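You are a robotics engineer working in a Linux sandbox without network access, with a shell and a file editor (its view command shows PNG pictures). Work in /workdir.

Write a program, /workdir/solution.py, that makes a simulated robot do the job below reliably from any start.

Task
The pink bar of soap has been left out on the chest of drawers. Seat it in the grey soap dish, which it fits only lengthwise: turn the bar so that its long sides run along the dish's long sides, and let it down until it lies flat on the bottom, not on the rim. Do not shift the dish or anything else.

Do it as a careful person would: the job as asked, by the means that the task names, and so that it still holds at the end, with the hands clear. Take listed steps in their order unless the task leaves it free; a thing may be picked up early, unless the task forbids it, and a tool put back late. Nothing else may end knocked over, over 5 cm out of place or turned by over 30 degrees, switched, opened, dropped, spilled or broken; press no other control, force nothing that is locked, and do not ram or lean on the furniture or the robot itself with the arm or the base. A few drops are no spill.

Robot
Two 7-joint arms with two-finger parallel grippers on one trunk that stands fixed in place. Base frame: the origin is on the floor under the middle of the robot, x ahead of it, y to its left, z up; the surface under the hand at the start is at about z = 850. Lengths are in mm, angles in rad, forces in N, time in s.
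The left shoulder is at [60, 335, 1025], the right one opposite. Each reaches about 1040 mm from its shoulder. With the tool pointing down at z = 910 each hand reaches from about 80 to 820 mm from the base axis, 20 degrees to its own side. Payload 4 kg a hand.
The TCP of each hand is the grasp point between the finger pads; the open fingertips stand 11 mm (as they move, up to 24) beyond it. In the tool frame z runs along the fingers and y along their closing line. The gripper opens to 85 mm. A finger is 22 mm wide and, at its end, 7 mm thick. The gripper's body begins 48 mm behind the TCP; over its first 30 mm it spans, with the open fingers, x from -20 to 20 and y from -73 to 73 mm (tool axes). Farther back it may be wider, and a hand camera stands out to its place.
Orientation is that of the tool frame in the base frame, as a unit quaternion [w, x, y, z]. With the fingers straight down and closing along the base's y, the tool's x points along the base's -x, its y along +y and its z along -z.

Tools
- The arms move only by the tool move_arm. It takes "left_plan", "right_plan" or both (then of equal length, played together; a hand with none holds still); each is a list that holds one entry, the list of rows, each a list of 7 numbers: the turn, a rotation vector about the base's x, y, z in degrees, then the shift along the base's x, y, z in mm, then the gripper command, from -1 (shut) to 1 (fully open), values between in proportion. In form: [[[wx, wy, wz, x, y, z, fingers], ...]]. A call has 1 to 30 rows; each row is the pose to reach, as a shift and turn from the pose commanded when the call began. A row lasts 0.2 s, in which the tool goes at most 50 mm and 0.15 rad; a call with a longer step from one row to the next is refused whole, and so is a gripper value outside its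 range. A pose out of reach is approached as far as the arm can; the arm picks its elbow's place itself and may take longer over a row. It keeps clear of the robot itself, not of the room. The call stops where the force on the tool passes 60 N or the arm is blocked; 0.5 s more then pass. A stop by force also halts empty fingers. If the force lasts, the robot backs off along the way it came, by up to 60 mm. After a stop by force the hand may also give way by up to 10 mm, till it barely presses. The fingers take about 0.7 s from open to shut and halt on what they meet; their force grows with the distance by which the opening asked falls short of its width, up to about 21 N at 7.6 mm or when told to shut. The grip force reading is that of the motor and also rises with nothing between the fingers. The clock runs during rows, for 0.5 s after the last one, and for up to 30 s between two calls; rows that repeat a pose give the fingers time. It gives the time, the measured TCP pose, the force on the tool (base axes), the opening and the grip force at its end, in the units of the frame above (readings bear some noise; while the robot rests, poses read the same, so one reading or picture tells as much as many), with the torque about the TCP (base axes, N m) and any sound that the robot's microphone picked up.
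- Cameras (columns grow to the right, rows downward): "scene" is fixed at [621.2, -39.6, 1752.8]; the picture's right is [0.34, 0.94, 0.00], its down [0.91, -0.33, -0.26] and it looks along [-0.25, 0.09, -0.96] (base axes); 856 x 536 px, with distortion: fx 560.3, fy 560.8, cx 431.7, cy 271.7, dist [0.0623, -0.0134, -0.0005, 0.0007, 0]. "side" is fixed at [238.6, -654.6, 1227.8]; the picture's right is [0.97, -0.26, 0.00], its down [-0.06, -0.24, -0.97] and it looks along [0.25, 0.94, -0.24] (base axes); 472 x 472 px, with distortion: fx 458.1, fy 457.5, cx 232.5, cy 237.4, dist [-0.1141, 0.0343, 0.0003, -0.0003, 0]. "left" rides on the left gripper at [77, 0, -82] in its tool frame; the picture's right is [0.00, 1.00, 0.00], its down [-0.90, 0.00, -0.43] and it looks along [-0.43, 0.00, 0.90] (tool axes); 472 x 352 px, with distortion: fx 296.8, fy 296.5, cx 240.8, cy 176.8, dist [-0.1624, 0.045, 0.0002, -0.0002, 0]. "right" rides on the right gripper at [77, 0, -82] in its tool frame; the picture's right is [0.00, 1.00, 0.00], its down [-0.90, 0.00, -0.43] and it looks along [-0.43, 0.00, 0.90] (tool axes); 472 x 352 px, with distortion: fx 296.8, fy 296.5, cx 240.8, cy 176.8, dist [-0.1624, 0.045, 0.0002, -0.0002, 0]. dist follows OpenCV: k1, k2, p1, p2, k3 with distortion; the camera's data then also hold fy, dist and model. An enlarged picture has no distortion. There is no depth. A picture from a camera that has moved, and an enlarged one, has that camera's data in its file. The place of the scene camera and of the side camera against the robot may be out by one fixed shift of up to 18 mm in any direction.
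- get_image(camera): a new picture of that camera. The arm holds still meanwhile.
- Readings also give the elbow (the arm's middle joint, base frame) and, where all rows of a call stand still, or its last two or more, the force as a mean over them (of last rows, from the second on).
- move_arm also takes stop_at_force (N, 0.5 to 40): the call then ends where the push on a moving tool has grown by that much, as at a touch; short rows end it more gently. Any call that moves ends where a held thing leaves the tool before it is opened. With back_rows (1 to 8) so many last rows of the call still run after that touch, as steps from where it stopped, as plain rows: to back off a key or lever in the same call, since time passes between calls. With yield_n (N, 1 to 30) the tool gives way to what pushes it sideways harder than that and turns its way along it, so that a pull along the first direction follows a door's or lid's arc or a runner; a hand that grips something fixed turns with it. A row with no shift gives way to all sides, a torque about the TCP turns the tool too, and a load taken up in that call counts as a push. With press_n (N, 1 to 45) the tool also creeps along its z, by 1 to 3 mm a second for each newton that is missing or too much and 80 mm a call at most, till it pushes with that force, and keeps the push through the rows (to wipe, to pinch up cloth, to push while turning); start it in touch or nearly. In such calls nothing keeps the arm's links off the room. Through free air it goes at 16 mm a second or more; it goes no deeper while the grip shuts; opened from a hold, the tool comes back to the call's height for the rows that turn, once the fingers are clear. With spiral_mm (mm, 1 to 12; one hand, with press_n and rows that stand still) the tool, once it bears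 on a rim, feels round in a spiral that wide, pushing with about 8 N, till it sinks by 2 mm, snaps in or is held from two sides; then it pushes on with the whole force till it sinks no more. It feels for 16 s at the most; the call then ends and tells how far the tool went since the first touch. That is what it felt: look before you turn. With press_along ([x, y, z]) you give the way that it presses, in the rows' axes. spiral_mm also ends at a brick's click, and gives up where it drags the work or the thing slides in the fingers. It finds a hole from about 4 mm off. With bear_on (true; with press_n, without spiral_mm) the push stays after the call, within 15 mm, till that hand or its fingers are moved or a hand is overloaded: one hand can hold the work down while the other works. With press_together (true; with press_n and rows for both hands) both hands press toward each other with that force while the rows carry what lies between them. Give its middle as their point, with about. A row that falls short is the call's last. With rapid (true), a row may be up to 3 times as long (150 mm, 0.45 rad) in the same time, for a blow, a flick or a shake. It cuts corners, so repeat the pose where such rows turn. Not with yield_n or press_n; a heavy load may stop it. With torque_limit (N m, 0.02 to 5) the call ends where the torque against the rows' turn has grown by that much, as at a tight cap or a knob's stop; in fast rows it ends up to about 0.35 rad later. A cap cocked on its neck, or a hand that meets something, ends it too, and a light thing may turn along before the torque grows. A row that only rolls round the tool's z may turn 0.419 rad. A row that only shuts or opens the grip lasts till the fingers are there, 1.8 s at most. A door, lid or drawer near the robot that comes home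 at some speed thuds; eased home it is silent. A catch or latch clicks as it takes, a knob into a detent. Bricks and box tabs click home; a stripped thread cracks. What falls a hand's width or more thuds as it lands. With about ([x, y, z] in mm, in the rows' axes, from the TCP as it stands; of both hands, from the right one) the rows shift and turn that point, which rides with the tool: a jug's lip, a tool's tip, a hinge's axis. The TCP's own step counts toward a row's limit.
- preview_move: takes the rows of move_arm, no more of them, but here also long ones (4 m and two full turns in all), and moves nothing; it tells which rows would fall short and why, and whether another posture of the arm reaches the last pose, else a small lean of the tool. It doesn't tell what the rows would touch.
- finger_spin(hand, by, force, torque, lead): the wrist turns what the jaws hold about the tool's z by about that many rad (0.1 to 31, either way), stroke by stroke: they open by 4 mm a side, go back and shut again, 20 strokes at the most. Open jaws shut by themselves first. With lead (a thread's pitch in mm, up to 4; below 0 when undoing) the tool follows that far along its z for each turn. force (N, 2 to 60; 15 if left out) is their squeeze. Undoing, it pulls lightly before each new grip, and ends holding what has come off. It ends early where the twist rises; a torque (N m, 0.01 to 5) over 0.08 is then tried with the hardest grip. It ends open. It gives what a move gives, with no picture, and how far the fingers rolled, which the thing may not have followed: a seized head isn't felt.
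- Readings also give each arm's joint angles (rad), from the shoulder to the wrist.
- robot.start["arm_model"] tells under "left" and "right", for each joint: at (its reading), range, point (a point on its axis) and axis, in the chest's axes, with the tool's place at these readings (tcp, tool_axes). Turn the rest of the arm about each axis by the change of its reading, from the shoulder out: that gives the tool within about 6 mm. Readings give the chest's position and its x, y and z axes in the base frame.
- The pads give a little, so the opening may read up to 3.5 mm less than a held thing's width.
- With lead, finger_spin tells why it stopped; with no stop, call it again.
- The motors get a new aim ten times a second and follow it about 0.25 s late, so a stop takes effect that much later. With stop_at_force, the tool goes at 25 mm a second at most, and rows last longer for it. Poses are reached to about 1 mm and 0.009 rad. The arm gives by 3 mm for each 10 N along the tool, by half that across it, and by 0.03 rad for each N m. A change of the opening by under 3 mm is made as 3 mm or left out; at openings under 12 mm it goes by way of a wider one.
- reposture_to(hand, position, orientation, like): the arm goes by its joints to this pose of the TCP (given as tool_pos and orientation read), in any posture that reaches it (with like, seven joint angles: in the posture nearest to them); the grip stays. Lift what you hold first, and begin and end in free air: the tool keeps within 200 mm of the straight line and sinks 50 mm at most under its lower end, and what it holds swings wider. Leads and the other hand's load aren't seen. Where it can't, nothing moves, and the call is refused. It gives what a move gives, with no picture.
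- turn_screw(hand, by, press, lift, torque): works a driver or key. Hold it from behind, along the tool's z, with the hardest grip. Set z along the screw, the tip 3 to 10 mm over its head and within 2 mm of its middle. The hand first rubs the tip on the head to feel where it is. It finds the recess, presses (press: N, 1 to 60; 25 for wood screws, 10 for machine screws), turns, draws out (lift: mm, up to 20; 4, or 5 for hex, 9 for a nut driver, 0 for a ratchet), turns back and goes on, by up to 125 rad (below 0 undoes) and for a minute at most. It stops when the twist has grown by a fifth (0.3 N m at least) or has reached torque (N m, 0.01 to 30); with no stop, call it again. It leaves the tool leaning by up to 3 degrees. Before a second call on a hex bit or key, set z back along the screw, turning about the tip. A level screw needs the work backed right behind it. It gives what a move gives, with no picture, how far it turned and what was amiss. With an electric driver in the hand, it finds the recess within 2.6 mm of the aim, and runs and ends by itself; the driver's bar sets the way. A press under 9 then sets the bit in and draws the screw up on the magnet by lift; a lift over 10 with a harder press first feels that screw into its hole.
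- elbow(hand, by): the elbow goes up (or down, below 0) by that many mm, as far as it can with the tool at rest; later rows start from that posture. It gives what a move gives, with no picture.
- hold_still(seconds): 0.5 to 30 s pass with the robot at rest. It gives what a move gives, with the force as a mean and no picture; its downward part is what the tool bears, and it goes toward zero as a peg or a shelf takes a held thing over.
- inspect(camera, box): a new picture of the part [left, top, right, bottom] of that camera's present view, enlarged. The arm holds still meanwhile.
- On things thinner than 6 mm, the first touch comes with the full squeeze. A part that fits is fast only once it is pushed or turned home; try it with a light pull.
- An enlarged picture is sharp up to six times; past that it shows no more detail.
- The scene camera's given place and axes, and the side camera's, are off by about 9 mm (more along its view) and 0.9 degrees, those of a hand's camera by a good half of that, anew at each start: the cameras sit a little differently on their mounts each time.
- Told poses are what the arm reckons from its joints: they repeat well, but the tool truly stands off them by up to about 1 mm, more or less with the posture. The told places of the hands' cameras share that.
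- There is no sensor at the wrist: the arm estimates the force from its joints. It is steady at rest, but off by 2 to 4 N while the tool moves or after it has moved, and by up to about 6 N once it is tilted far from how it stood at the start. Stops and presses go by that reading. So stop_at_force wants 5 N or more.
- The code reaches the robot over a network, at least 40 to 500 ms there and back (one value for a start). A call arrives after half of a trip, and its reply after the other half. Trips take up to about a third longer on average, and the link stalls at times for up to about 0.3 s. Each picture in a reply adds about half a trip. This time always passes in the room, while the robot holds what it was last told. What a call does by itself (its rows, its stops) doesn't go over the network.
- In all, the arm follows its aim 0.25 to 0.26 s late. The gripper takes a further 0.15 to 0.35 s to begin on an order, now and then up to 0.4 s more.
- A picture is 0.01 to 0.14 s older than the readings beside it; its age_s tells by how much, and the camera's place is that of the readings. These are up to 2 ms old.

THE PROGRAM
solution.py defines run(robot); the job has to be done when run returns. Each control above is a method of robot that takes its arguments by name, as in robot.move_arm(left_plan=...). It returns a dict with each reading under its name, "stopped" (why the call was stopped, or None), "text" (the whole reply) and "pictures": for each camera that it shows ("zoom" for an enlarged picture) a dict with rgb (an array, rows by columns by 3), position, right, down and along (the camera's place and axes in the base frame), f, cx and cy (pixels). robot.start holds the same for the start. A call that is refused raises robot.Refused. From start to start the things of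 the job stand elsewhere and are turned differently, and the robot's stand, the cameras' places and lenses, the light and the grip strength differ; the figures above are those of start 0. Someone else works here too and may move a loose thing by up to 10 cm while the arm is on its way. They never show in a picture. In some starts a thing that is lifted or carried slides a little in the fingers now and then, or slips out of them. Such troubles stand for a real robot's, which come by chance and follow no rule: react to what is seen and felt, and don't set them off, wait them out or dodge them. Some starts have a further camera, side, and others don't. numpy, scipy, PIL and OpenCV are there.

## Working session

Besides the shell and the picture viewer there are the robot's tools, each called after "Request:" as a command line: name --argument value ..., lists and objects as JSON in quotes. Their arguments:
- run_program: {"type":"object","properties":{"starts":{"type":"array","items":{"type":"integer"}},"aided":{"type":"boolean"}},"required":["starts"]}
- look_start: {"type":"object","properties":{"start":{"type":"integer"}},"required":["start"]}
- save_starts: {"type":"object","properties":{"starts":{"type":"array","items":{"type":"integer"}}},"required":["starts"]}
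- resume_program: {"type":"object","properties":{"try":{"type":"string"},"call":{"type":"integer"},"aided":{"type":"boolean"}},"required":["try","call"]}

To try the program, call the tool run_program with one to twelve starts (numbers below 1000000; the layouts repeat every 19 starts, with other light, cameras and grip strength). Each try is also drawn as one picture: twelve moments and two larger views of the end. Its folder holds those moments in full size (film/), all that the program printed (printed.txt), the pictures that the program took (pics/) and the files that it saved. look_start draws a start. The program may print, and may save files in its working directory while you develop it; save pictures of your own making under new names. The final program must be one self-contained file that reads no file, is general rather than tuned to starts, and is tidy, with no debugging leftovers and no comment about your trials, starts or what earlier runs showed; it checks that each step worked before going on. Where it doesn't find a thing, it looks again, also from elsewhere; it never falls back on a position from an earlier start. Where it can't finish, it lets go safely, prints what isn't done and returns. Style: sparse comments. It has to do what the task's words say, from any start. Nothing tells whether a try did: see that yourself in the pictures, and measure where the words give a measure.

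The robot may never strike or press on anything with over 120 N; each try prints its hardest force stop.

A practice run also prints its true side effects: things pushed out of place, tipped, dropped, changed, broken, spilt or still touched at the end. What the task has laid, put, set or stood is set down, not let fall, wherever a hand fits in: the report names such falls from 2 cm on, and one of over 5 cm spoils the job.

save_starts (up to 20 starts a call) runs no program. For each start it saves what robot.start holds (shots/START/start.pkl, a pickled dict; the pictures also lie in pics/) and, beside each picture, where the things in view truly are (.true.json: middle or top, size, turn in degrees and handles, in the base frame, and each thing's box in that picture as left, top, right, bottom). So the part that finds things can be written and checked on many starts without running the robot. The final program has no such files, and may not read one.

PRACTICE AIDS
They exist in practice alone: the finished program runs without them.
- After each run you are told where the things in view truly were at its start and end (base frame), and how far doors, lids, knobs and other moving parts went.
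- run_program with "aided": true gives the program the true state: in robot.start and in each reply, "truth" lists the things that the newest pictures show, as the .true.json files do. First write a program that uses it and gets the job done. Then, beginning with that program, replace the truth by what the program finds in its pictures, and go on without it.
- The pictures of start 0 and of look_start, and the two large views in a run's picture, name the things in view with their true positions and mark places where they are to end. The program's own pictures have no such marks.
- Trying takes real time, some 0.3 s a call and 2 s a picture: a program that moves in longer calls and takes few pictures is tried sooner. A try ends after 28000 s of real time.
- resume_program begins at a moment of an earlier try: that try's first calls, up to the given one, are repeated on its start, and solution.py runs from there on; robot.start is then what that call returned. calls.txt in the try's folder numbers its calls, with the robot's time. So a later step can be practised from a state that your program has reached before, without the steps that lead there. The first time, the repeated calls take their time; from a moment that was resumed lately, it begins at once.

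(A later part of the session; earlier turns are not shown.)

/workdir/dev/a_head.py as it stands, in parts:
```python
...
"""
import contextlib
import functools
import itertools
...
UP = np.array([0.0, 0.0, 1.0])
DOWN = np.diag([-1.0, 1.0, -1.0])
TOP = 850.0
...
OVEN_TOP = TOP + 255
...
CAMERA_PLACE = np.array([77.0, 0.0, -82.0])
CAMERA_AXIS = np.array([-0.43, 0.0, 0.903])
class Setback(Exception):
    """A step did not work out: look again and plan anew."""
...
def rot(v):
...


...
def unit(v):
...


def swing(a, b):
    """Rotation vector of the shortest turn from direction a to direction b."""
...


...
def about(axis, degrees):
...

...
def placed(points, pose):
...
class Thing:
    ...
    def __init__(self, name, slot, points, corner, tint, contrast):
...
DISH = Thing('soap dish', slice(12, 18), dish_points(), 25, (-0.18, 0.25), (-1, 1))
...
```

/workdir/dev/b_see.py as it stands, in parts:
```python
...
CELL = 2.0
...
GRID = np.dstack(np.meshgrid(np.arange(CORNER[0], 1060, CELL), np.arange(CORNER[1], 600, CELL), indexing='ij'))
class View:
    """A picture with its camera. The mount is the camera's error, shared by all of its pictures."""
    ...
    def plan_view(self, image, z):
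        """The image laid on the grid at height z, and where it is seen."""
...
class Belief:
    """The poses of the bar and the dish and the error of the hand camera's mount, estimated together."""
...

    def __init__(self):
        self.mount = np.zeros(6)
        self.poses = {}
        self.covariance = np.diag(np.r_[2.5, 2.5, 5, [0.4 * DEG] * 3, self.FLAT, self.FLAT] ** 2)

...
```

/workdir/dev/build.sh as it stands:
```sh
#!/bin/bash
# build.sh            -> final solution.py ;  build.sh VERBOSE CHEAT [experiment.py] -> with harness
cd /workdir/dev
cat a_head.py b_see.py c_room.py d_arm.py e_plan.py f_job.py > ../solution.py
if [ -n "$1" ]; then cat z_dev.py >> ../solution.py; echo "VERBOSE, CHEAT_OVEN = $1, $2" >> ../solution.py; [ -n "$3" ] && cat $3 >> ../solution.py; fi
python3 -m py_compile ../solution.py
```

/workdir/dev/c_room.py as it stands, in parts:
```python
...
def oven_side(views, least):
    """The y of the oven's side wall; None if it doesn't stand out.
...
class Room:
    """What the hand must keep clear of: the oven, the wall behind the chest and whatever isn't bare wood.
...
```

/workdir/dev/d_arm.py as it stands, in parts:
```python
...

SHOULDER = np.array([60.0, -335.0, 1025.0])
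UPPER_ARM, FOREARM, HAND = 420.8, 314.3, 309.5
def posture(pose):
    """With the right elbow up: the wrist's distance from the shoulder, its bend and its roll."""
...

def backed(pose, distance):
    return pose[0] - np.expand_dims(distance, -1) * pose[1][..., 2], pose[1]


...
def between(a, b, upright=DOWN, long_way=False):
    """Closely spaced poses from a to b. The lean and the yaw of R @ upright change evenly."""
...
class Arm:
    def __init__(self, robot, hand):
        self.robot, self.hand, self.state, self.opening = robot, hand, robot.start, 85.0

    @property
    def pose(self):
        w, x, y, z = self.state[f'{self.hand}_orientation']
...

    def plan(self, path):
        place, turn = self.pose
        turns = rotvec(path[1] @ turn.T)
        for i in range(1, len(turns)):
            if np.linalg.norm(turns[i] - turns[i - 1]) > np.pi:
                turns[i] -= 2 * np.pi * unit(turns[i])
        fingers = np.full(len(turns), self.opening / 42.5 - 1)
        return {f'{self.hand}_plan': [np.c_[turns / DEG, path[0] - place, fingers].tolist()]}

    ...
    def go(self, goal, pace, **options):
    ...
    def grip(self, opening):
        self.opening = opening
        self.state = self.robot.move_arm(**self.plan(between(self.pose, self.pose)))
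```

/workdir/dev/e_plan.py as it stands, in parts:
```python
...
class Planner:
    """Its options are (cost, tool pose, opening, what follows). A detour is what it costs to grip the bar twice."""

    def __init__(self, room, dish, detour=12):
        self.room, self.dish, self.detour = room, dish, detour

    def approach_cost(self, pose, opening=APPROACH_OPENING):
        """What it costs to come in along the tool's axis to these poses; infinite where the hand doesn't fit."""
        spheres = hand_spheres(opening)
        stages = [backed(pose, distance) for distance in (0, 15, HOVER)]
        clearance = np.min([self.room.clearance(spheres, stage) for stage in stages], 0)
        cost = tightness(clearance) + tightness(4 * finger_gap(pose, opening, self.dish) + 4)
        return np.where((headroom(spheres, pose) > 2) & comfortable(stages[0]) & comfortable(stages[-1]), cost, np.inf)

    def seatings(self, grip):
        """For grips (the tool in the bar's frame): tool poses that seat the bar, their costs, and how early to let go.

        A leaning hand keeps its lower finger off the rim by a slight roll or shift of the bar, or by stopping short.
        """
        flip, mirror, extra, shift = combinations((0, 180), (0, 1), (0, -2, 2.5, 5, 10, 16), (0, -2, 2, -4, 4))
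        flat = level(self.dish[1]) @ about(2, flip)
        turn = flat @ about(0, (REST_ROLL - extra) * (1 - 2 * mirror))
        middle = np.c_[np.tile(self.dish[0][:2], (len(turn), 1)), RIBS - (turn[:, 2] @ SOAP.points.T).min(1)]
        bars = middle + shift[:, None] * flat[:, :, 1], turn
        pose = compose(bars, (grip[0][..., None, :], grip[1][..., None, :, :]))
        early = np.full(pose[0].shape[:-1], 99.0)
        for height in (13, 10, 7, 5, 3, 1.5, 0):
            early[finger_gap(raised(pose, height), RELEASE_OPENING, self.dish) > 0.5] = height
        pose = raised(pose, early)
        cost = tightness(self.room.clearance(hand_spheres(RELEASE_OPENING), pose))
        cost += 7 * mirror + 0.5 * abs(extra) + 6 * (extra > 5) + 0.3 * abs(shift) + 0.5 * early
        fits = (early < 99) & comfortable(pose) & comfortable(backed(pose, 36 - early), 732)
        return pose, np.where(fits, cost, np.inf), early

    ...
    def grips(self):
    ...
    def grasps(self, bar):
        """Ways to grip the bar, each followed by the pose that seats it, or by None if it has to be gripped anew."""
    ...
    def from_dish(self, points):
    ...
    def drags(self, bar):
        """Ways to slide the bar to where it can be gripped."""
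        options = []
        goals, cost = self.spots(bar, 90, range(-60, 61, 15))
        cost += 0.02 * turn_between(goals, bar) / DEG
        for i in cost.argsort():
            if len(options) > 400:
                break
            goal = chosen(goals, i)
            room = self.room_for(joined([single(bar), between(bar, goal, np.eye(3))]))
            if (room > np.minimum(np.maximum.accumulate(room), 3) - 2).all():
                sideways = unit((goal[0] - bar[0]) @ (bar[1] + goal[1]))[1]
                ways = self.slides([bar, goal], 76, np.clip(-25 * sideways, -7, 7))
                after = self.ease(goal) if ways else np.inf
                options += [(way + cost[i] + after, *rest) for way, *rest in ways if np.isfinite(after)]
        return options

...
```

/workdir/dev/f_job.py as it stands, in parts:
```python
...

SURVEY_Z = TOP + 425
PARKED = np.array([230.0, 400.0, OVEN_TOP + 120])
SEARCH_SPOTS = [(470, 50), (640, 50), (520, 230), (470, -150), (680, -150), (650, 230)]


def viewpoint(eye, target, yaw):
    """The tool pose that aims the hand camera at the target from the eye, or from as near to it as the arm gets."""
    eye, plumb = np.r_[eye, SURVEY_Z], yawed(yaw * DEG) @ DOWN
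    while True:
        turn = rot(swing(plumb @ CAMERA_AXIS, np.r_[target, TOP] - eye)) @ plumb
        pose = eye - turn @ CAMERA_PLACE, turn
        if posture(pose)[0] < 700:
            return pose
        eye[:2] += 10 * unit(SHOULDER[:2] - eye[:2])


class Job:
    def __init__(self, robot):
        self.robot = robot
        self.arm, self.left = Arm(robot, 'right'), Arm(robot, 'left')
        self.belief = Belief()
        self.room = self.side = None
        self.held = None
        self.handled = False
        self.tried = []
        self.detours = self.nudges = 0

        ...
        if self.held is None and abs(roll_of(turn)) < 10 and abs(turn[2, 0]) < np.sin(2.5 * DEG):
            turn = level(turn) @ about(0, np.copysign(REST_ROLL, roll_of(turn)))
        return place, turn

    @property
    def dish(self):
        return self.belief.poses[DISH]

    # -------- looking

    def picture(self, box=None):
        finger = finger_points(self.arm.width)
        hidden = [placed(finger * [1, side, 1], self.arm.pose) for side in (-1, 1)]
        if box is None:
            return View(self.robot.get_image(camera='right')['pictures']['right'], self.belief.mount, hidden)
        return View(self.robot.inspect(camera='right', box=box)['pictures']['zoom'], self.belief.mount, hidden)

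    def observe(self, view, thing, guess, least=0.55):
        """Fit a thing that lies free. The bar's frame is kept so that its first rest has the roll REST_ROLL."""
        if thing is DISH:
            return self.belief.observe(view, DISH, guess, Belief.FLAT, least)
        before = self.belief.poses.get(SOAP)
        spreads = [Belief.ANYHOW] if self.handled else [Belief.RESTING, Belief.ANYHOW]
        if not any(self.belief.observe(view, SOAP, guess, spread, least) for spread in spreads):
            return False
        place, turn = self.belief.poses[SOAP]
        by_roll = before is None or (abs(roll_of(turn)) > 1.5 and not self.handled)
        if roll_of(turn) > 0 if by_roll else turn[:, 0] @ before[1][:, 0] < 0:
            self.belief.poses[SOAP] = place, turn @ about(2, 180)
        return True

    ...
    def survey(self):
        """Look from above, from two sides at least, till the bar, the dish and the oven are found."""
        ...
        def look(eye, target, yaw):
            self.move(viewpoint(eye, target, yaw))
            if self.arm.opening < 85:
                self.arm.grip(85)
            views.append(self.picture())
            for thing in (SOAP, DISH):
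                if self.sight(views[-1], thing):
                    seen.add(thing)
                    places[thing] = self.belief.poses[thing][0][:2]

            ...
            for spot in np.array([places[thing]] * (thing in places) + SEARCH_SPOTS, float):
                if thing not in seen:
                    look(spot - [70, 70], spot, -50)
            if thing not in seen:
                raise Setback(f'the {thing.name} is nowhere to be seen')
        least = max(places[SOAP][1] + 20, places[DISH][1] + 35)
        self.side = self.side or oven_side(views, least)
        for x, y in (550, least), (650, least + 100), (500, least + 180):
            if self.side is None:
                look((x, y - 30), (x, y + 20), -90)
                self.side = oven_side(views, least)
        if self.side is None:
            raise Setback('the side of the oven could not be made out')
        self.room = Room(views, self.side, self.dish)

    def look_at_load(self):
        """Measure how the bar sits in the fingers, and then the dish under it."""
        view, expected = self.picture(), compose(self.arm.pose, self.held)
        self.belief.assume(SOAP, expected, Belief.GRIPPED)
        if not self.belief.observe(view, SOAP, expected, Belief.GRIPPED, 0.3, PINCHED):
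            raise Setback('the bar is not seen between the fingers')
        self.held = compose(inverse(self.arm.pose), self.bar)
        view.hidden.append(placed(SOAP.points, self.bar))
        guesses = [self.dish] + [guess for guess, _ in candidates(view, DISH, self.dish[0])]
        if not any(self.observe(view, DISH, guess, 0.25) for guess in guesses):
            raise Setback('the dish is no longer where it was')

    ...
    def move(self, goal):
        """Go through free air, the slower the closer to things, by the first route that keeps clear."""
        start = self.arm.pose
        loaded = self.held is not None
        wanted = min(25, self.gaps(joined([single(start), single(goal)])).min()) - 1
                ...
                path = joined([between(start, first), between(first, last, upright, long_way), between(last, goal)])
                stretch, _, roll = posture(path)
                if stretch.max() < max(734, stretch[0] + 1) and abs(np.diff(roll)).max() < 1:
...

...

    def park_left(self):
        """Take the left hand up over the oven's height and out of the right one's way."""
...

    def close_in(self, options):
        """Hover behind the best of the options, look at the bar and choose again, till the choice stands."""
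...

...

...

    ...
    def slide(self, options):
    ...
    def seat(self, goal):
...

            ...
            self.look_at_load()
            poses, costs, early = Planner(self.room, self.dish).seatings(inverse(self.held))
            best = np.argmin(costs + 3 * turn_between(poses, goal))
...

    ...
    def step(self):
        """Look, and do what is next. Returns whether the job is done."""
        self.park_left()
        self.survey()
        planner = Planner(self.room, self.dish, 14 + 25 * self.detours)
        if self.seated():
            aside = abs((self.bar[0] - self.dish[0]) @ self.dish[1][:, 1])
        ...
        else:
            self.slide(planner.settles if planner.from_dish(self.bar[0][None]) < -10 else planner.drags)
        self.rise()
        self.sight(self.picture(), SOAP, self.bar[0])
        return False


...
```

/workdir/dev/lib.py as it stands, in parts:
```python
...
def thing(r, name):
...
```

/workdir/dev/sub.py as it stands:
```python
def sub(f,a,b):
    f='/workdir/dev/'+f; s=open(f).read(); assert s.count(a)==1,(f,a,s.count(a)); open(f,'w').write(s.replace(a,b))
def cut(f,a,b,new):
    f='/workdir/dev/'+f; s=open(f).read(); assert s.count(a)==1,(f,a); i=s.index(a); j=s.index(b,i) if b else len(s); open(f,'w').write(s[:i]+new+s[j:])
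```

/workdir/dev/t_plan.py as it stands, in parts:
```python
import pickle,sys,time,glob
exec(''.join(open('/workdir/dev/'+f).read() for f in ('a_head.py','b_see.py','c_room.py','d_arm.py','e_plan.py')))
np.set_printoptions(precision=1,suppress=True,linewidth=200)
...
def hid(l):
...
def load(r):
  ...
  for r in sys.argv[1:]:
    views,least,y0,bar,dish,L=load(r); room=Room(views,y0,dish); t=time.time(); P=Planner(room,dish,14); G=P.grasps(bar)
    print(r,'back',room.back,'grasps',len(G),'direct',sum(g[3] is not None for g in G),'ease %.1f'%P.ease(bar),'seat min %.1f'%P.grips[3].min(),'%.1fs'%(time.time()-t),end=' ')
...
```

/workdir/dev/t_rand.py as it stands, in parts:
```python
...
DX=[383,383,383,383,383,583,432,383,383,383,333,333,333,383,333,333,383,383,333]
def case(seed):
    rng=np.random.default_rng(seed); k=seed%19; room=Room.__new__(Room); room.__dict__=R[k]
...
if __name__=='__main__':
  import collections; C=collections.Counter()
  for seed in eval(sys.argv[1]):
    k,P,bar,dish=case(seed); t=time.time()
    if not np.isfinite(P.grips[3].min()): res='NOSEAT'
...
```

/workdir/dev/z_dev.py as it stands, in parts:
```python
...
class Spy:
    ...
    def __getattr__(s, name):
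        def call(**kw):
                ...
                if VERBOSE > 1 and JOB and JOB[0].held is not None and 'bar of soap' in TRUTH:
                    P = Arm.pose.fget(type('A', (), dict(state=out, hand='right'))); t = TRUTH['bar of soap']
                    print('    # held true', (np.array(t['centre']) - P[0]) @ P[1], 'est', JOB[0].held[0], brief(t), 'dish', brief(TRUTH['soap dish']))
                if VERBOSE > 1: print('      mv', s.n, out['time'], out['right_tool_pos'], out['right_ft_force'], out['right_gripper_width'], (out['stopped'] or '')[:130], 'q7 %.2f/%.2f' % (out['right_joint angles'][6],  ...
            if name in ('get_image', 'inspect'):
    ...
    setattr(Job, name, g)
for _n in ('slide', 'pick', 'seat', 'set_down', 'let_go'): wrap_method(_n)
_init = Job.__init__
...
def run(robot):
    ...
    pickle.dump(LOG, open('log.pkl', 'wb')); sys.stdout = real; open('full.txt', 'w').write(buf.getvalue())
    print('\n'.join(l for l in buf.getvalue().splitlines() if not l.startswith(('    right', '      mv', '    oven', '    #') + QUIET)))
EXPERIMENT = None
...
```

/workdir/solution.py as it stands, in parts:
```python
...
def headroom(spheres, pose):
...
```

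View /workdir/dev/m.png

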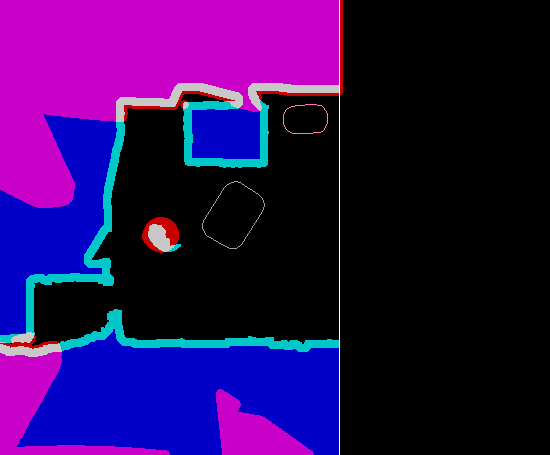

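```bash
cd /workdir/dev && mkdir -p bak && cp ?_*.py bak/ && python3 - <<'E'
from sub import *
import re
cut('d_arm.py','SHOULDER = np.array','def backed','''SHOULDER = np.array([60.0, 335.0, 1025.0])
PARKED = np.array([230.0, 400.0, OVEN_TOP + 120])
UPPER_ARM, FOREARM, HAND = 420.8, 314.3, 309.5
SURVEY_Z = TOP + 425
Posture = collections.namedtuple('Posture', 'stretch elbow bend roll')


''')
sub('a_head.py','import contextlib\n','import collections\nimport contextlib\n')
sub('d_arm.py','''robot, hand, robot.start, 85.0
''','''robot, hand, robot.start, 85.0
        self.outward = 1 if hand == 'left' else -1
        self.shoulder = SHOULDER * [1, self.outward, 1]
''')
sub('d_arm.py','''    def plan(self, path):''','''    def posture(self, pose):
        """With the elbow up: the wrist's distance from the shoulder, the elbow's place, the wrist's bend and roll."""
        across, along = pose[1][..., 1], pose[1][..., 2]
        wrist = pose[0] - HAND * along - self.shoulder
        stretch = np.linalg.norm(wrist, axis=-1, keepdims=True)
        out = wrist / stretch
        foot = (stretch ** 2 + UPPER_ARM ** 2 - FOREARM ** 2) / (2 * stretch)
        elbow = out * foot + unit(UP - out * out[..., 2:]) * np.sqrt(np.maximum(UPPER_ARM ** 2 - foot ** 2, 0))
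        forearm = unit(wrist - elbow)
        hinge = np.cross(along, forearm)
        bend = np.arccos(np.clip(np.sum(forearm * along, -1), -1, 1))
        roll = np.arctan2(-np.sum(np.cross(hinge, across) * along, -1), np.sum(hinge * across, -1))
        return Posture(stretch[..., 0], self.shoulder + elbow, bend, roll)

    def viewpoint(self, eye, target, yaw):
        """The pose that aims the hand camera at the target from the eye, or from as near to it as the arm gets."""
        eye = np.r_[eye, SURVEY_Z]
        while True:
            plumb = about(2, yaw) @ DOWN
            turn = rot(swing(plumb @ CAMERA_AXIS, np.r_[target, TOP] - eye)) @ plumb
            pose = eye - turn @ CAMERA_PLACE, turn
            if self.posture(pose).stretch > 700:
                eye[:2] += 10 * unit(self.shoulder[:2] - eye[:2])
            elif abs(self.posture(pose).roll) > 2.85:
                yaw -= 10
            else:
                return pose

    def plan(self, path):''')
sub('d_arm.py','''        self.state = self.robot.move_arm(**self.plan(between(self.pose, self.pose)))
''','''        self.state = self.robot.move_arm(**self.plan(between(self.pose, self.pose)))

    def park(self):
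        """Go up over the oven's height and out of the other hand's way, turning the wrist away from its stop."""
        (place, turn), goal = self.pose, PARKED * [1, self.outward, 1]
        if np.linalg.norm(place - goal) > 30:
            yaw = np.copysign(50, self.outward * self.state[f'{self.hand}_joint angles'][6])
            self.go((np.r_[place[:2], goal[2] - 20], turn), 30)
            self.go((goal, about(2, yaw) @ DOWN), 30)
        if np.linalg.norm(self.pose[0] - goal) > 30:
            raise Setback(f'the {self.hand} hand did not get out of the way')
''')
# planner
sub('e_plan.py','''    def __init__(self, room, dish, detour=12):
        self.room, self.dish, self.detour = room, dish, detour
''','''    def __init__(self, arm, room, dish, detour):
        self.arm, self.room, self.dish, self.detour = arm, room, dish, detour

    def roll(self, pose):
        return self.arm.posture(pose).roll

    def comfortable(self, pose, reach=728):
        stretch, elbow, bend, roll = self.arm.posture(pose)
        clear = (elbow[..., 1] < self.room.side - 80) | (elbow[..., 2] > OVEN_TOP + 90)
        return clear & (stretch < reach) & (bend > 0.3) & (bend < 2.0) & (abs(roll) < 2.75)
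''')
sub('e_plan.py','''        return np.where((headroom(spheres, pose) > 2) & comfortable(stages[0]) & comfortable(stages[-1]), cost, np.inf)''',
'''        fits = (headroom(spheres, pose) > 2) & self.comfortable(pose) & self.comfortable(stages[-1])
        return np.where(fits, cost, np.inf)''')
sub('e_plan.py','(early < 99) & comfortable(pose) & comfortable(backed','(early < 99) & self.comfortable(pose) & self.comfortable(backed')
s=open('e_plan.py').read(); s=re.sub(r'(?<![.\w])posture\(([\w\[\]-]+)\)\[2\]',r'self.roll(\1)',s); open('e_plan.py','w').write(s)
sub('e_plan.py','''        for i in cost.argsort():
            if len(options) > 400:''','''        reaches_dish = np.isfinite(self.grips[3]).any()
        for i in cost.argsort():
            if len(options) > 400 or not reaches_dish:''')
# job
cut('f_job.py','SURVEY_Z = ','SEARCH_SPOTS = ','')
cut('f_job.py','def viewpoint(','class Job','')
sub('f_job.py',"self.arm, self.left = ","self.arm, self.idle = ")
cut('f_job.py','    def park_left(self):','    def close_in','''    def change_hands(self):
        self.arm, self.idle = self.idle, self.arm
        self.belief = Belief(self.belief.poses)
        self.idle.park()

''')
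sub('f_job.py','self.move(viewpoint(','self.move(self.arm.viewpoint(')
sub('f_job.py','stretch, _, roll = posture(path)','stretch, _, _, roll = self.arm.posture(path)')
cut('f_job.py','''        if box is None:
''','''    def observe''','''        if box is None:
            picture = self.robot.get_image(camera=self.arm.hand)['pictures'][self.arm.hand]
        else:
            picture = self.robot.inspect(camera=self.arm.hand, box=box)['pictures']['zoom']
        return View(picture, self.belief.mount, hidden)

''')
sub('f_job.py','''    # -------- looking
''','''    def planner(self, arm):
        return Planner(arm, self.room, self.dish, 14 + 25 * self.detours)

    # -------- looking
''')
s=open('f_job.py').read().replace('Planner(self.room, self.dish).','self.planner(self.arm).'); open('f_job.py','w').write(s)
sub('f_job.py','''        self.park_left()
        self.survey()
        planner = Planner(self.room, self.dish, 14 + 25 * self.detours)
''','''        self.idle.park()
        self.survey()
        planner, other = self.planner(self.arm), self.planner(self.idle)
''')
sub('f_job.py','''        else:
            self.slide(planner.settles if planner.from_dish(self.bar[0][None]) < -10 else planner.drags)
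''','''        elif planner.from_dish(self.bar[0][None]) < -10:
            self.slide(planner.settles)
        elif planner.drags(self.bar):
            self.slide(planner.drags)
        elif other.grasps(self.bar) or other.drags(self.bar):
            self.change_hands()
        else:
            raise Setback('neither hand can get at the bar')
''')
sub('b_see.py','''    def __init__(self):
        self.mount = np.zeros(6)
        self.poses = {}
''','''    def __init__(self, poses=()):
        self.mount = np.zeros(6)
        self.poses = dict(poses)
''')
# harness
sub('z_dev.py',"""                if VERBOSE > 1: print('      mv', s.n, out['time'], out['right_tool_pos'], out['right_ft_force'], out['right_gripper_width'], (out['stopped'] or '')[:130], 'q7 %.2f/%.2f' % (out['right_joint angles'][6], posture(Arm.pose.fget(type('A', (), dict(state=out, hand='right'))))[2]))""",
"""                h = 'left' if 'left_plan' in kw else 'right'; A = Arm(s, h); A.state = out; po = A.posture(A.pose)
                if VERBOSE > 1: print('      mv', h[0], s.n, out['time'], out[h + '_tool_pos'], out[h + '_ft_force'], out[h + '_gripper_width'], (out['stopped'] or '')[:130], 'q7 %.2f/%.2f' % (out[h + '_joint angles'][6], po.roll), 'elbow', out[h + '_elbow'], po.elbow)""")
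sub('z_dev.py',"dict(state=out, hand='right'))); t","dict(state=out, hand=JOB[0].arm.hand))); t")
sub('z_dev.py',"'set_down', 'let_go')","'set_down', 'let_go', 'change_hands')")
sub('z_dev.py',"('    right', ","('    right', '    left', ")
open('x_left.py','w').write('''_comf = Planner.comfortable
Planner.comfortable = lambda self, pose, reach=728: _comf(self, pose, reach) & (self.arm.hand == 'left')
''')
s=open('t_rand.py').read()
s=s.replace("P=Planner(room,dish,14)","P=Planner(Arm(ROBOT,'right'),room,dish,14)").replace("def case(","ROBOT=type('R',(),dict(start={}))\ndef case(")
open('t_rand.py','w').write(s)
s=open('t_plan.py').read().replace("P=Planner(room,dish,14)","P=Planner(Arm(type('R',(),dict(start={})),'right'),room,dish,14)"); open('t_plan.py','w').write(s)
E
grep -n 'posture\|comfortable' e_plan.py f_job.py | cut -c1-150; ./build.sh; awk 'length>120{print FNR": "length}' ../solution.py; ./build.sh 2 0 x_left.py; cd ..; python3 - <<'E'
import pickle,glob,numpy as np
q=np.array([[pickle.load(open(f,'rb'))[h+'_joint angles'][6] for h in('left','right')] for f in sorted(glob.glob('shots/*/start.pkl'))]); print(q.min(0),q.max(0),(q<0).sum(0))
import sys; sys.argv=['x']; sys.path.insert(0,'dev')
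from t_rand import *
for seed in (6,44,196,253,5):
    k,P,bar,dish=case(seed); O=Planner(Arm(ROBOT,'left'),P.room,dish,14); t=time.time(); print(seed,len(O.grasps(bar)),len(O.grasps(bar) or O.drags(bar)),'%.0fs'%(time.time()-t))
E
```

```text
e_plan.py:37:        return self.arm.posture(pose).roll
e_plan.py:39:    def comfortable(self, pose, reach=728):
e_plan.py:40:        stretch, elbow, bend, roll = self.arm.posture(pose)
e_plan.py:50:        fits = (headroom(spheres, pose) > 2) & self.comfortable(pose) & self.comfortable(stages[-1])
e_plan.py:70:        fits = (early < 99) & self.comfortable(pose) & self.comfortable(backed(pose, 36 - early), 732)
f_job.py:152:                stretch, _, _, roll = self.arm.posture(path)
[-2.824  2.337] [2.901 2.648] [3 0]
6 0 403 4s
44 53 53 3s
196 0 402 5s
253 48 48 3s
5 0 0 4s
```

Request:
run_program --starts '[63,141,140]' --aided true

```text
start 63: the program ran to its end; ended at 98 s after 84 calls; force stops 0; side effects: none; picture: runs/039_start63/film.png
truly, at the start (base frame, mm): bar of soap middle [562.0, 324.0, 865.0], turned 73.0 degrees; soap dish middle [660.0, 150.0, 862.0], turned 90.0 degrees; mini oven temperature dial middle [433.0, 409.0, 1042.0], turned to -0.0 degrees (shut 0.0, open 270.0); mini oven timer dial middle [433.0, 409.0, 944.0], turned to 0.0 degrees (shut 0.0, open 270.0); mini oven door middle [447.0, 629.0, 993.0], turned to -0.0 degrees (shut 0.0, open 88.0); polymer clay bear middle [531.0, 115.0, 857.0], turned -100.0 degrees; polymer clay heart middle [529.0, 185.0, 857.0], turned -100.0 degrees; small baking tin middle [530.0, 150.0, 857.0], turned 90.0 degrees; dial middle [730.0, 20.0, 898.0], turned to 0.0 degrees (shut 0.0, open 355.0); top chest drawer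 middle [560.0, 400.0, 721.0], slid to 0.0 (shut 0.0, open 393.0); kitchen timer middle [730.0, 20.0, 867.0], turned -90.0 degrees
truly, at the end (base frame, mm): bar of soap middle [661.0, 149.0, 874.0], turned 90.0 degrees; soap dish middle [660.0, 150.0, 862.0], turned 90.0 degrees; polymer clay bear middle [531.0, 115.0, 857.0], turned -100.0 degrees; small baking tin middle [530.0, 150.0, 857.0], turned 90.0 degrees; dial middle [730.0, 20.0, 898.0], turned to 0.0 degrees (shut 0.0, open 355.0); polymer clay heart middle [529.0, 185.0, 857.0], turned -100.0 degrees; kitchen timer middle [730.0, 20.0, 867.0], turned -90.0 degrees; mini oven temperature dial middle [433.0, 409.0, 1042.0], turned to -0.0 degrees (shut 0.0, open 270.0); mini oven plug middle [888.0, 200.0, 1050.0], turned -90.0 degrees
truly, parts that move: mini oven temperature dial turns from 0 (shut) to 270 (open) degrees: -0 at the start, -0 to -0 on the way, -0 at the end; mini oven timer dial turns from 0 (shut) to 270 (open) degrees: 0 at the start, 0 to 0 on the way, 0 at the end; mini oven door turns from 0 (shut) to 88 (open) degrees: -0 at the start, -0 to -0 on the way, -0 at the end; dial turns from 0 (shut) to 355 (open) degrees: 0 at the start, 0 to 0 on the way, 0 at the end; top chest drawer slides from 0 (shut) to 393 (open) mm: 0 at the start, 0 to 0 on the way, 0 at the end
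  change_hands t4 w 85.3 [562 324 865] y73 t0 [660 150 862] y90 t0
  pick t70 w 54.3 [563 323 902] y73 t1 [660 150 862] y90 t0
  seat t82 w 58.9 [661 149 874] y90 t0 [660 150 862] y90 t0
The bar of soap lies flat in the dish.
cpu 24

start 141: the program ran to its end; ended at 186 s after 120 calls; force stops 0; side effects: none; picture: runs/039_start141/film.png
truly, at the start (base frame, mm): bar of soap middle [537.0, 277.0, 865.0], turned 14.0 degrees; soap dish middle [653.0, 100.0, 862.0], turned 90.0 degrees; mini oven temperature dial middle [382.0, 359.0, 1042.0], turned to -0.0 degrees (shut 0.0, open 270.0); mini oven timer dial middle [382.0, 359.0, 944.0], turned to 0.0 degrees (shut 0.0, open 270.0); polymer clay bear middle [524.0, 65.0, 857.0], turned -100.0 degrees; small baking tin middle [523.0, 100.0, 857.0], turned 90.0 degrees; polymer clay heart middle [522.0, 135.0, 857.0], turned -100.0 degrees; mini oven door middle [397.0, 579.0, 993.0], turned to -0.0 degrees (shut 0.0, open 88.0); dial middle [723.0, -30.0, 898.0], turned to 0.0 degrees (shut 0.0, open 355.0); kitchen timer middle [723.0, -30.0, 867.0], turned -90.0 degrees
truly, at the end (base frame, mm): bar of soap middle [653.0, 100.0, 874.0], turned 90.0 degrees; soap dish middle [653.0, 100.0, 862.0], turned 90.0 degrees; polymer clay bear middle [524.0, 65.0, 857.0], turned -100.0 degrees; small baking tin middle [523.0, 100.0, 857.0], turned 90.0 degrees; polymer clay heart middle [522.0, 135.0, 857.0], turned -100.0 degrees; dial middle [723.0, -30.0, 898.0], turned to 0.0 degrees (shut 0.0, open 355.0); mini oven plug middle [838.0, 150.0, 1050.0], turned -90.0 degrees; kitchen timer middle [723.0, -30.0, 867.0], turned -90.0 degrees; mini oven temperature dial middle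 [382.0, 359.0, 1042.0], turned to -0.0 degrees (shut 0.0, open 270.0); mini oven timer dial middle [382.0, 359.0, 944.0], turned to 0.0 degrees (shut 0.0, open 270.0)
truly, parts that move: mini oven temperature dial turns from 0 (shut) to 270 (open) degrees: -0 at the start, -0 to -0 on the way, -0 at the end; mini oven timer dial turns from 0 (shut) to 270 (open) degrees: 0 at the start, 0 to 0 on the way, 0 at the end; mini oven door turns from 0 (shut) to 88 (open) degrees: -0 at the start, -0 to -0 on the way, -0 at the end; dial turns from 0 (shut) to 355 (open) degrees: 0 at the start, 0 to 0 on the way, 0 at the end
  change_hands t3 w 85.1 [537 277 865] y14 t0 [653 100 862] y90 t0
  slide t95 w 76.6 [475 245 865] y25 t0 [653 100 862] y90 t0
  pick t139 w 53.5 [476 244 894] y25 t5 [653 100 862] y90 t0
  seat t155 w 58.7 [653 100 874] y90 t0 [653 100 862] y90 t0
The bar of soap lies flat in the dish.
cpu 41

start 140: the program ran to its end; ended at 158 s after 109 calls; force stops 0; side effects: none; picture: runs/039_start140/film.png
truly, at the start (base frame, mm): bar of soap middle [561.0, 178.0, 865.0], turned -20.0 degrees; soap dish middle [555.0, 44.0, 862.0], turned 106.0 degrees; mini oven temperature dial middle [383.0, 259.0, 1042.0], turned to -0.0 degrees (shut 0.0, open 270.0); dial middle [589.0, -130.0, 898.0], turned to 0.0 degrees (shut 0.0, open 355.0); polymer clay bear middle [390.0, -35.0, 857.0], turned -100.0 degrees; mini oven timer dial middle [383.0, 259.0, 944.0], turned to 0.0 degrees (shut 0.0, open 270.0); small baking tin middle [389.0, 0.0, 857.0], turned 90.0 degrees; kitchen timer middle [589.0, -130.0, 867.0], turned -90.0 degrees; polymer clay heart middle [388.0, 35.0, 857.0], turned -100.0 degrees; mini oven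 door middle [397.0, 479.0, 993.0], turned to -0.0 degrees (shut 0.0, open 88.0)
truly, at the end (base frame, mm): bar of soap middle [553.0, 44.0, 874.0], turned -74.0 degrees; soap dish middle [555.0, 44.0, 862.0], turned 106.0 degrees; polymer clay bear middle [390.0, -35.0, 857.0], turned -100.0 degrees; small baking tin middle [389.0, 0.0, 857.0], turned 90.0 degrees; dial middle [589.0, -130.0, 898.0], turned to 0.0 degrees (shut 0.0, open 355.0); polymer clay heart middle [388.0, 35.0, 857.0], turned -100.0 degrees; mini oven temperature dial middle [383.0, 259.0, 1042.0], turned to -0.0 degrees (shut 0.0, open 270.0); kitchen timer middle [589.0, -130.0, 867.0], turned -90.0 degrees; mini oven timer dial middle [383.0, 259.0, 944.0], turned to 0.0 degrees (shut 0.0, open 270.0)
truly, parts that move: mini oven temperature dial turns from 0 (shut) to 270 (open) degrees: -0 at the start, -0 to -0 on the way, -0 at the end; dial turns from 0 (shut) to 355 (open) degrees: 0 at the start, 0 to 0 on the way, 0 at the end; mini oven timer dial turns from 0 (shut) to 270 (open) degrees: 0 at the start, 0 to 0 on the way, 0 at the end; mini oven door turns from 0 (shut) to 88 (open) degrees: -0 at the start, -0 to -0 on the way, -0 at the end; top chest drawer slides from 0 (shut) to 393 (open) mm: 0 at the start, 0 to 0 on the way, 0 at the end; second chest drawer slides from 0 (shut) to 393 (open) mm: 0 at the start, 0 to 0 on the way, 0 at the end
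  change_hands t4 w 85.3 [561 178 865] y-20 t0 [555  44 862] y106 t0
  slide t90 w 75.1 [619 149 865] y-47 t11 [555  44 862] y106 t0
  pick t123 w 54.1 [620 150 902] y-47 t12 [555  44 862] y106 t0
  seat t134 w 59.3 [553  44 874] y-74 t0 [555  44 862] y106 t0
The bar of soap lies flat in the dish.
cpu 41
```

```bash
cd /workdir && for s in 141 140; do grep '      mv' runs/039_start$s/full.txt | sed 's/\] \[[^]]*\] /] /' | awk 'NR<3 || NR%3==0' | cut -c7-150; echo; done; grep -h 'left' runs/039_start*/full.txt | grep err | awk 'NR%6==0' | cut -c1-90
```

```text
mv l 1 1.1 [357.6, 289.2, 1205.5] 85.1  q7 2.88/-2.99 elbow [63.8, 376.8, 1443.1] [  53.9  335.9 1445.8]
mv l 2 3.3 [229.2, 399.9, 1224.9] 85.1  q7 1.99/-2.64 elbow [-44.2, 485.0, 1402.1] [ -47.4  293.4 1429.7]
mv r 3 4.6 [376.7, -14.9, 1165.3] 85.1  q7 2.36/2.35 elbow [162.0, -240.0, 1423.1] [ 158.2 -235.8 1422. ]
mv r 18 18.2 [601.9, -68.4, 1170.4] 85.1  q7 1.21/1.16 elbow [290.0, -260.7, 1369.8] [ 293.  -269.6 1369.2]
mv l 27 39.4 [347.4, 285.7, 1201.1] 85.1  q7 -0.43/0.45 elbow [43.9, 345.0, 1445.0] [  42.8  344.2 1445.3]
mv l 38 52.3 [502.5, 0.3, 1184.1] 85.1  q7 -2.37/2.38 elbow [212.9, 163.9, 1379.8] [ 210.8  162.4 1377.9]
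mv l 47 73.3 [468.4, 227.2, 947.9] 76.6  q7 0.78/-1.12 elbow [240.2, 391.0, 1400.1] [ 205.7  296.  1417.9]
mv l 52 79.3 [468.3, 226.9, 901.4] 76.6  q7 0.72/-1.12 elbow [266.0, 390.1, 1387.0] [ 230.8  289.8 1406.9]
mv l 56 87.3 [478.3, 237.3, 888.4] 79.2  q7 0.54/-0.90 elbow [273.0, 384.9, 1384.1] [ 245.9  292.8 1400.2]
mv l 59 96.5 [478.0, 239.5, 928.3] 76.6  q7 0.58/-0.90 elbow [249.0, 386.0, 1395.9] [ 223.4  298.6 1411.1]
mv l 70 112.1 [483.7, 186.7, 1176.7] 85.1  q7 0.26/-0.38 elbow [248.1, 267.1, 1396.0] [ 220.3  231.  1399.9]
mv l 80 128.8 [457.8, 239.3, 928.7] 85.1  q7 -1.07/1.03 elbow [164.0, 309.0, 1432.0] [ 158.5  296.2 1432.3]
mv l 85 134.8 [472.6, 243.1, 876.0] 70.3  q7 -1.18/1.12 elbow [210.0, 296.2, 1416.1] [ 204.9  282.  1416.5]
mv l 90 144.7 [654.1, 96.6, 913.8] 53.5  q7 -2.03/2.08 elbow [369.7, 152.0, 1246.9] [ 374.2  161.7 1244.8]
mv l 96 150.7 [651.3, 96.6, 896.6] 53.5  q7 -2.09/2.15 elbow [355.9, 148.0, 1261.8] [ 363.   162.3 1260.4]
mv l 99 154.9 [649.5, 87.4, 927.5] 58.7  q7 -2.08/2.14 elbow [352.0, 146.8, 1266.1] [ 359.1  159.1 1263. ]
mv l 106 168.8 [507.7, 81.8, 1204.4] 84.8  q7 2.62/-2.84 elbow [283.0, 260.0, 1375.0] [ 225.3  211.2 1391.6]
mv l 117 184.5 [501.6, -0.1, 1184.2] 84.8  q7 -2.37/2.38 elbow [213.0, 165.1, 1380.1] [ 211.   162.2 1377.7]

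mv l 1 1.3 [321.8, 194.9, 1204.8] 85.3  q7 2.67/-2.65 elbow [52.1, 340.0, 1444.9] [  51.4  339.6 1445.7]
mv l 2 3.5 [229.9, 399.5, 1224.9] 85.3  q7 2.45/-2.63 elbow [-61.9, 352.9, 1427.0] [ -47.1  293.9 1429.9]
mv r 3 4.5 [449.5, -97.9, 1165.0] 85.3  q7 2.51/2.60 elbow [203.0, -286.0, 1418.0] [ 184.4 -259.3 1419.8]
mv r 16 16.3 [503.9, -126.4, 1169.6] 85.3  q7 1.27/1.30 elbow [180.8, -325.1, 1427.9] [ 177.8 -310.9 1428.3]
mv l 24 34.5 [481.4, 110.2, 1193.0] 85.3  q7 2.82/-2.85 elbow [245.8, 218.0, 1384.8] [ 237.8  206.3 1384. ]
mv l 35 49.7 [428.0, -51.7, 1183.3] 85.3  q7 -2.21/2.48 elbow [136.0, 87.0, 1359.8] [ 188.3  138.4 1374.2]
mv l 43 68.9 [553.9, 154.8, 923.1] 76.4  q7 -1.69/2.15 elbow [208.1, 44.1, 1294.9] [ 282.   153.1 1332.7]
mv l 47 74.7 [560.1, 172.7, 892.0] 78.8  q7 -1.68/2.17 elbow [222.2, 43.1, 1286.1] [ 294.7  156.9 1325.4]
mv l 50 89.5 [611.3, 143.7, 892.6] 75.9  q7 -1.36/1.89 elbow [212.9, 71.0, 1320.0] [ 277.4  173.2 1346.9]
mv l 57 96.7 [483.8, 80.1, 1185.4] 75.1  q7 -2.36/2.77 elbow [110.9, 81.9, 1361.1] [ 184.4  178.  1395. ]
mv l 68 104.6 [428.3, -51.6, 1183.3] 85.3  q7 -2.20/2.48 elbow [135.1, 84.0, 1358.0] [ 189.2  137.4 1373.4]
mv l 77 117.1 [614.1, 142.3, 911.0] 70.5  q7 0.50/-0.34 elbow [301.0, 188.9, 1338.9] [ 314.8  223.1 1340.7]
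mv l 81 122.9 [619.0, 147.1, 914.6] 54.1  q7 0.52/-0.35 elbow [300.9, 191.0, 1341.1] [ 314.1  227.5 1342.7]
mv l 86 129.5 [553.8, 42.6, 888.1] 54.1  q7 0.82/-0.77 elbow [310.0, 180.1, 1328.2] [ 313.7  186.9 1326.3]
mv l 89 134.3 [554.7, 42.4, 928.3] 59.3  q7 0.83/-0.77 elbow [300.0, 183.0, 1337.8] [ 304.9  192.2 1336. ]
mv l 100 148.5 [462.6, 28.1, 1185.0] 85.3  q7 0.22/-0.16 elbow [207.1, 153.9, 1378.1] [ 216.3  161.3 1374.9]

    leftz42 soap err [ 0.7 -1.2 -0.2] -0.2 roll -5.3 pitch -0.0 /0 z 865
    leftz66 dish err [ 0.5 -0.8  0.1] -0.1 roll 0.1 pitch 0.0 /0 z 862
    left84 dish err [ 1.  -0.9  0.1] -0.0 roll -0.0 pitch -0.0 /0 z 862
    leftz108 soap err [ 0.7 -1.4  1.6] -0.2 roll -4.1 pitch 0.2 /0 z 874
    leftz36 dish err [ 1.  -0.   0.1] -0.0 roll 0.0 pitch -0.3 /0 z 862
    leftz67 soap err [ 0.1 -0.7  0.3] 0.5 roll -7.3 pitch -0.1 /0 z 865
    left86 soap err [ 0.  -0.7  0.3] 0.2 roll -7.1 pitch 0.4 /0 z 865
    leftz108 soap err [-0.7 -1.   1.9] 0.3 roll -7.0 pitch 0.3 /0 z 874
    leftz37 soap err [-3.1  8.   0.1] 0.2 roll -4.8 pitch -0.2 /0 z 865
    left55 soap err [ 0.6 -0.9  0.1] -0.0 roll -5.1 pitch -0.2 /0 z 865
    leftz78 soap err [-0.1 -0.4  1.4] 0.4 roll -7.0 pitch -0.1 /0 z 874
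```

View /workdir/runs/039_start140/film.png

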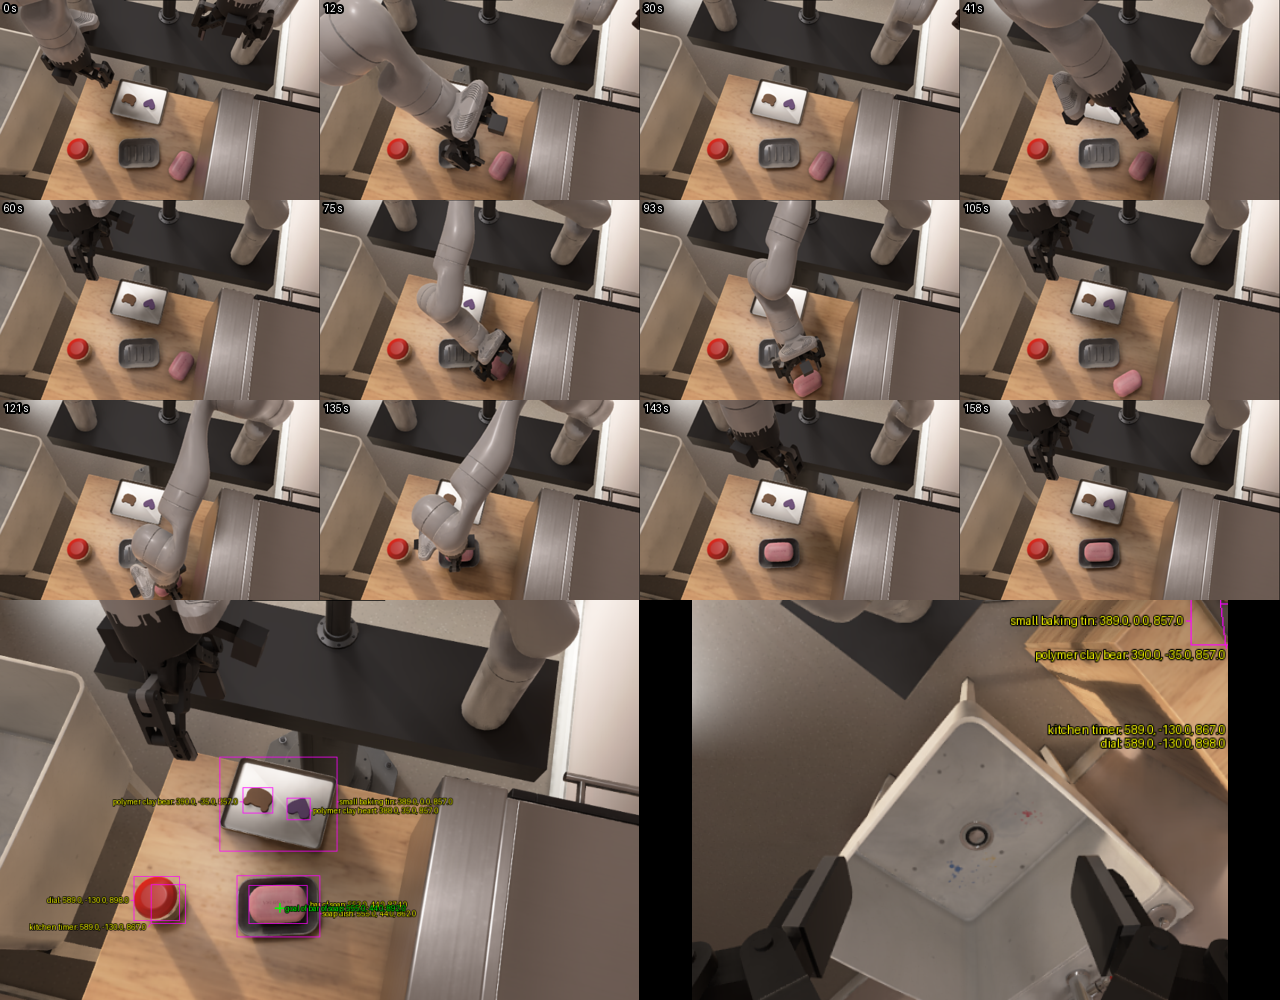

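```bash
cd /workdir && cat > /tmp/o.py <<'E'
import sys; sys.path.insert(0,'/workdir/dev')
from t_plan import *
def score(views, least):
    y, length = GRID[0, :, 1], 0
    across = np.float32([[-0.5, -0.5, 0, 0.5, 0.5]])
    for view in views:
        image = np.dstack([view.tint @ DISH.contrast / 0.1, view.logs.mean(-1) / 0.15])
        image, seen = view.plan_view(image, OVEN_TOP - 5)
        step = np.clip(cv2.filter2D(image, -1, across).min(-1), 0, 1) ** 2
        length += CELL * (step * cv2.erode(seen.astype(np.uint8), np.ones(across.shape))).sum(0) * (y > least)
    near = abs(y - y[length.argmax()]) < 15
    return length.max(), length[~near].max(), y[length.argmax()]
seen=set(); out=[]
for r in sorted(glob.glob('runs/0[123]*'),reverse=True):
    s=r.split('_')[1]
    if r<'runs/015' or s in seen: continue
    try: L=pickle.load(open(r+'/log.pkl','rb'))
    except Exception: continue
    ks=[i for i,l in enumerate(L) if 'oven' in l]
    if not ks: continue
    seen.add(s); line=[]
    for k in ks[:4]:
        least,y1,y0,mount=L[k]['oven']
        views=[View(l['pic'],mount,hid(l)) for l in L[:k+1] if l['tag'].startswith('right') and not l['tag'].startswith('rightz')]
        a,b,y=score(views,least); line.append('%.0f/%.0f'%(a,b))
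    out.append((a,'%s:%s'%(s[5:],'>'.join(line))))
print('  '.join(t for _,t in sorted(out)))
for f in sorted(glob.glob('shots/*/start.pkl')):
    s=pickle.load(open(f,'rb'))
    if s['left_joint angles'][6]<0: print(f,s['left_tool_pos'])
E
python3 /tmp/o.py
```

```text
66:142/7  47:156/6  54:177/23  34:206/37  77:234/45  58:240/66  39:248/62  51:250/58  57:261/33  63:113/32>193/114>264/114  32:265/61  85:266/5  35:268/38  140:269/14  49:270/19  53:272/34  37:285/24  30:292/15  76:293/13  36:293/20  38:295/14  81:296/13  52:301/15  80:308/44  83:312/14  31:312/13  62:321/75  61:322/35  25:325/34  28:77/6>327/13  50:332/20  29:333/16  141:333/21  44:335/31  78:343/15  65:344/23  42:348/24  86:350/20  40:353/19  48:356/28  60:357/7  79:357/5  43:357/89  84:369/17  64:371/16  82:389/36
shots/120/start.pkl [398.9, 368.7, 1164.9]
shots/122/start.pkl [423.0, 427.7, 1127.9]
shots/6/start.pkl [395.1, 373.8, 1187.9]
```

```bash
cd /workdir/dev && python3 - <<'E'
from sub import *
cut('f_job.py','''        if self.side is None:
            raise Setback('the side''','''    def look_at_load''','''        extents = [placed(thing.points, pose)[:, 1].max() for thing, pose in self.belief.poses.items()]
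        self.nearest_side = max(self.nearest_side, max(extents) + 8)
        self.room = Room(views, self.side or self.nearest_side, self.dish)

''')
sub('f_job.py','''        self.room = self.side = None
''','''        self.room = self.side = None
        self.nearest_side = -np.inf  # if the oven's wall can't be made out, it counts as right beside the things
''')
open('x_blind.py','w').write('def oven_side(views, least): return None\n')
E
./build.sh 1 0 x_blind.py
```

```text
(no output)
```

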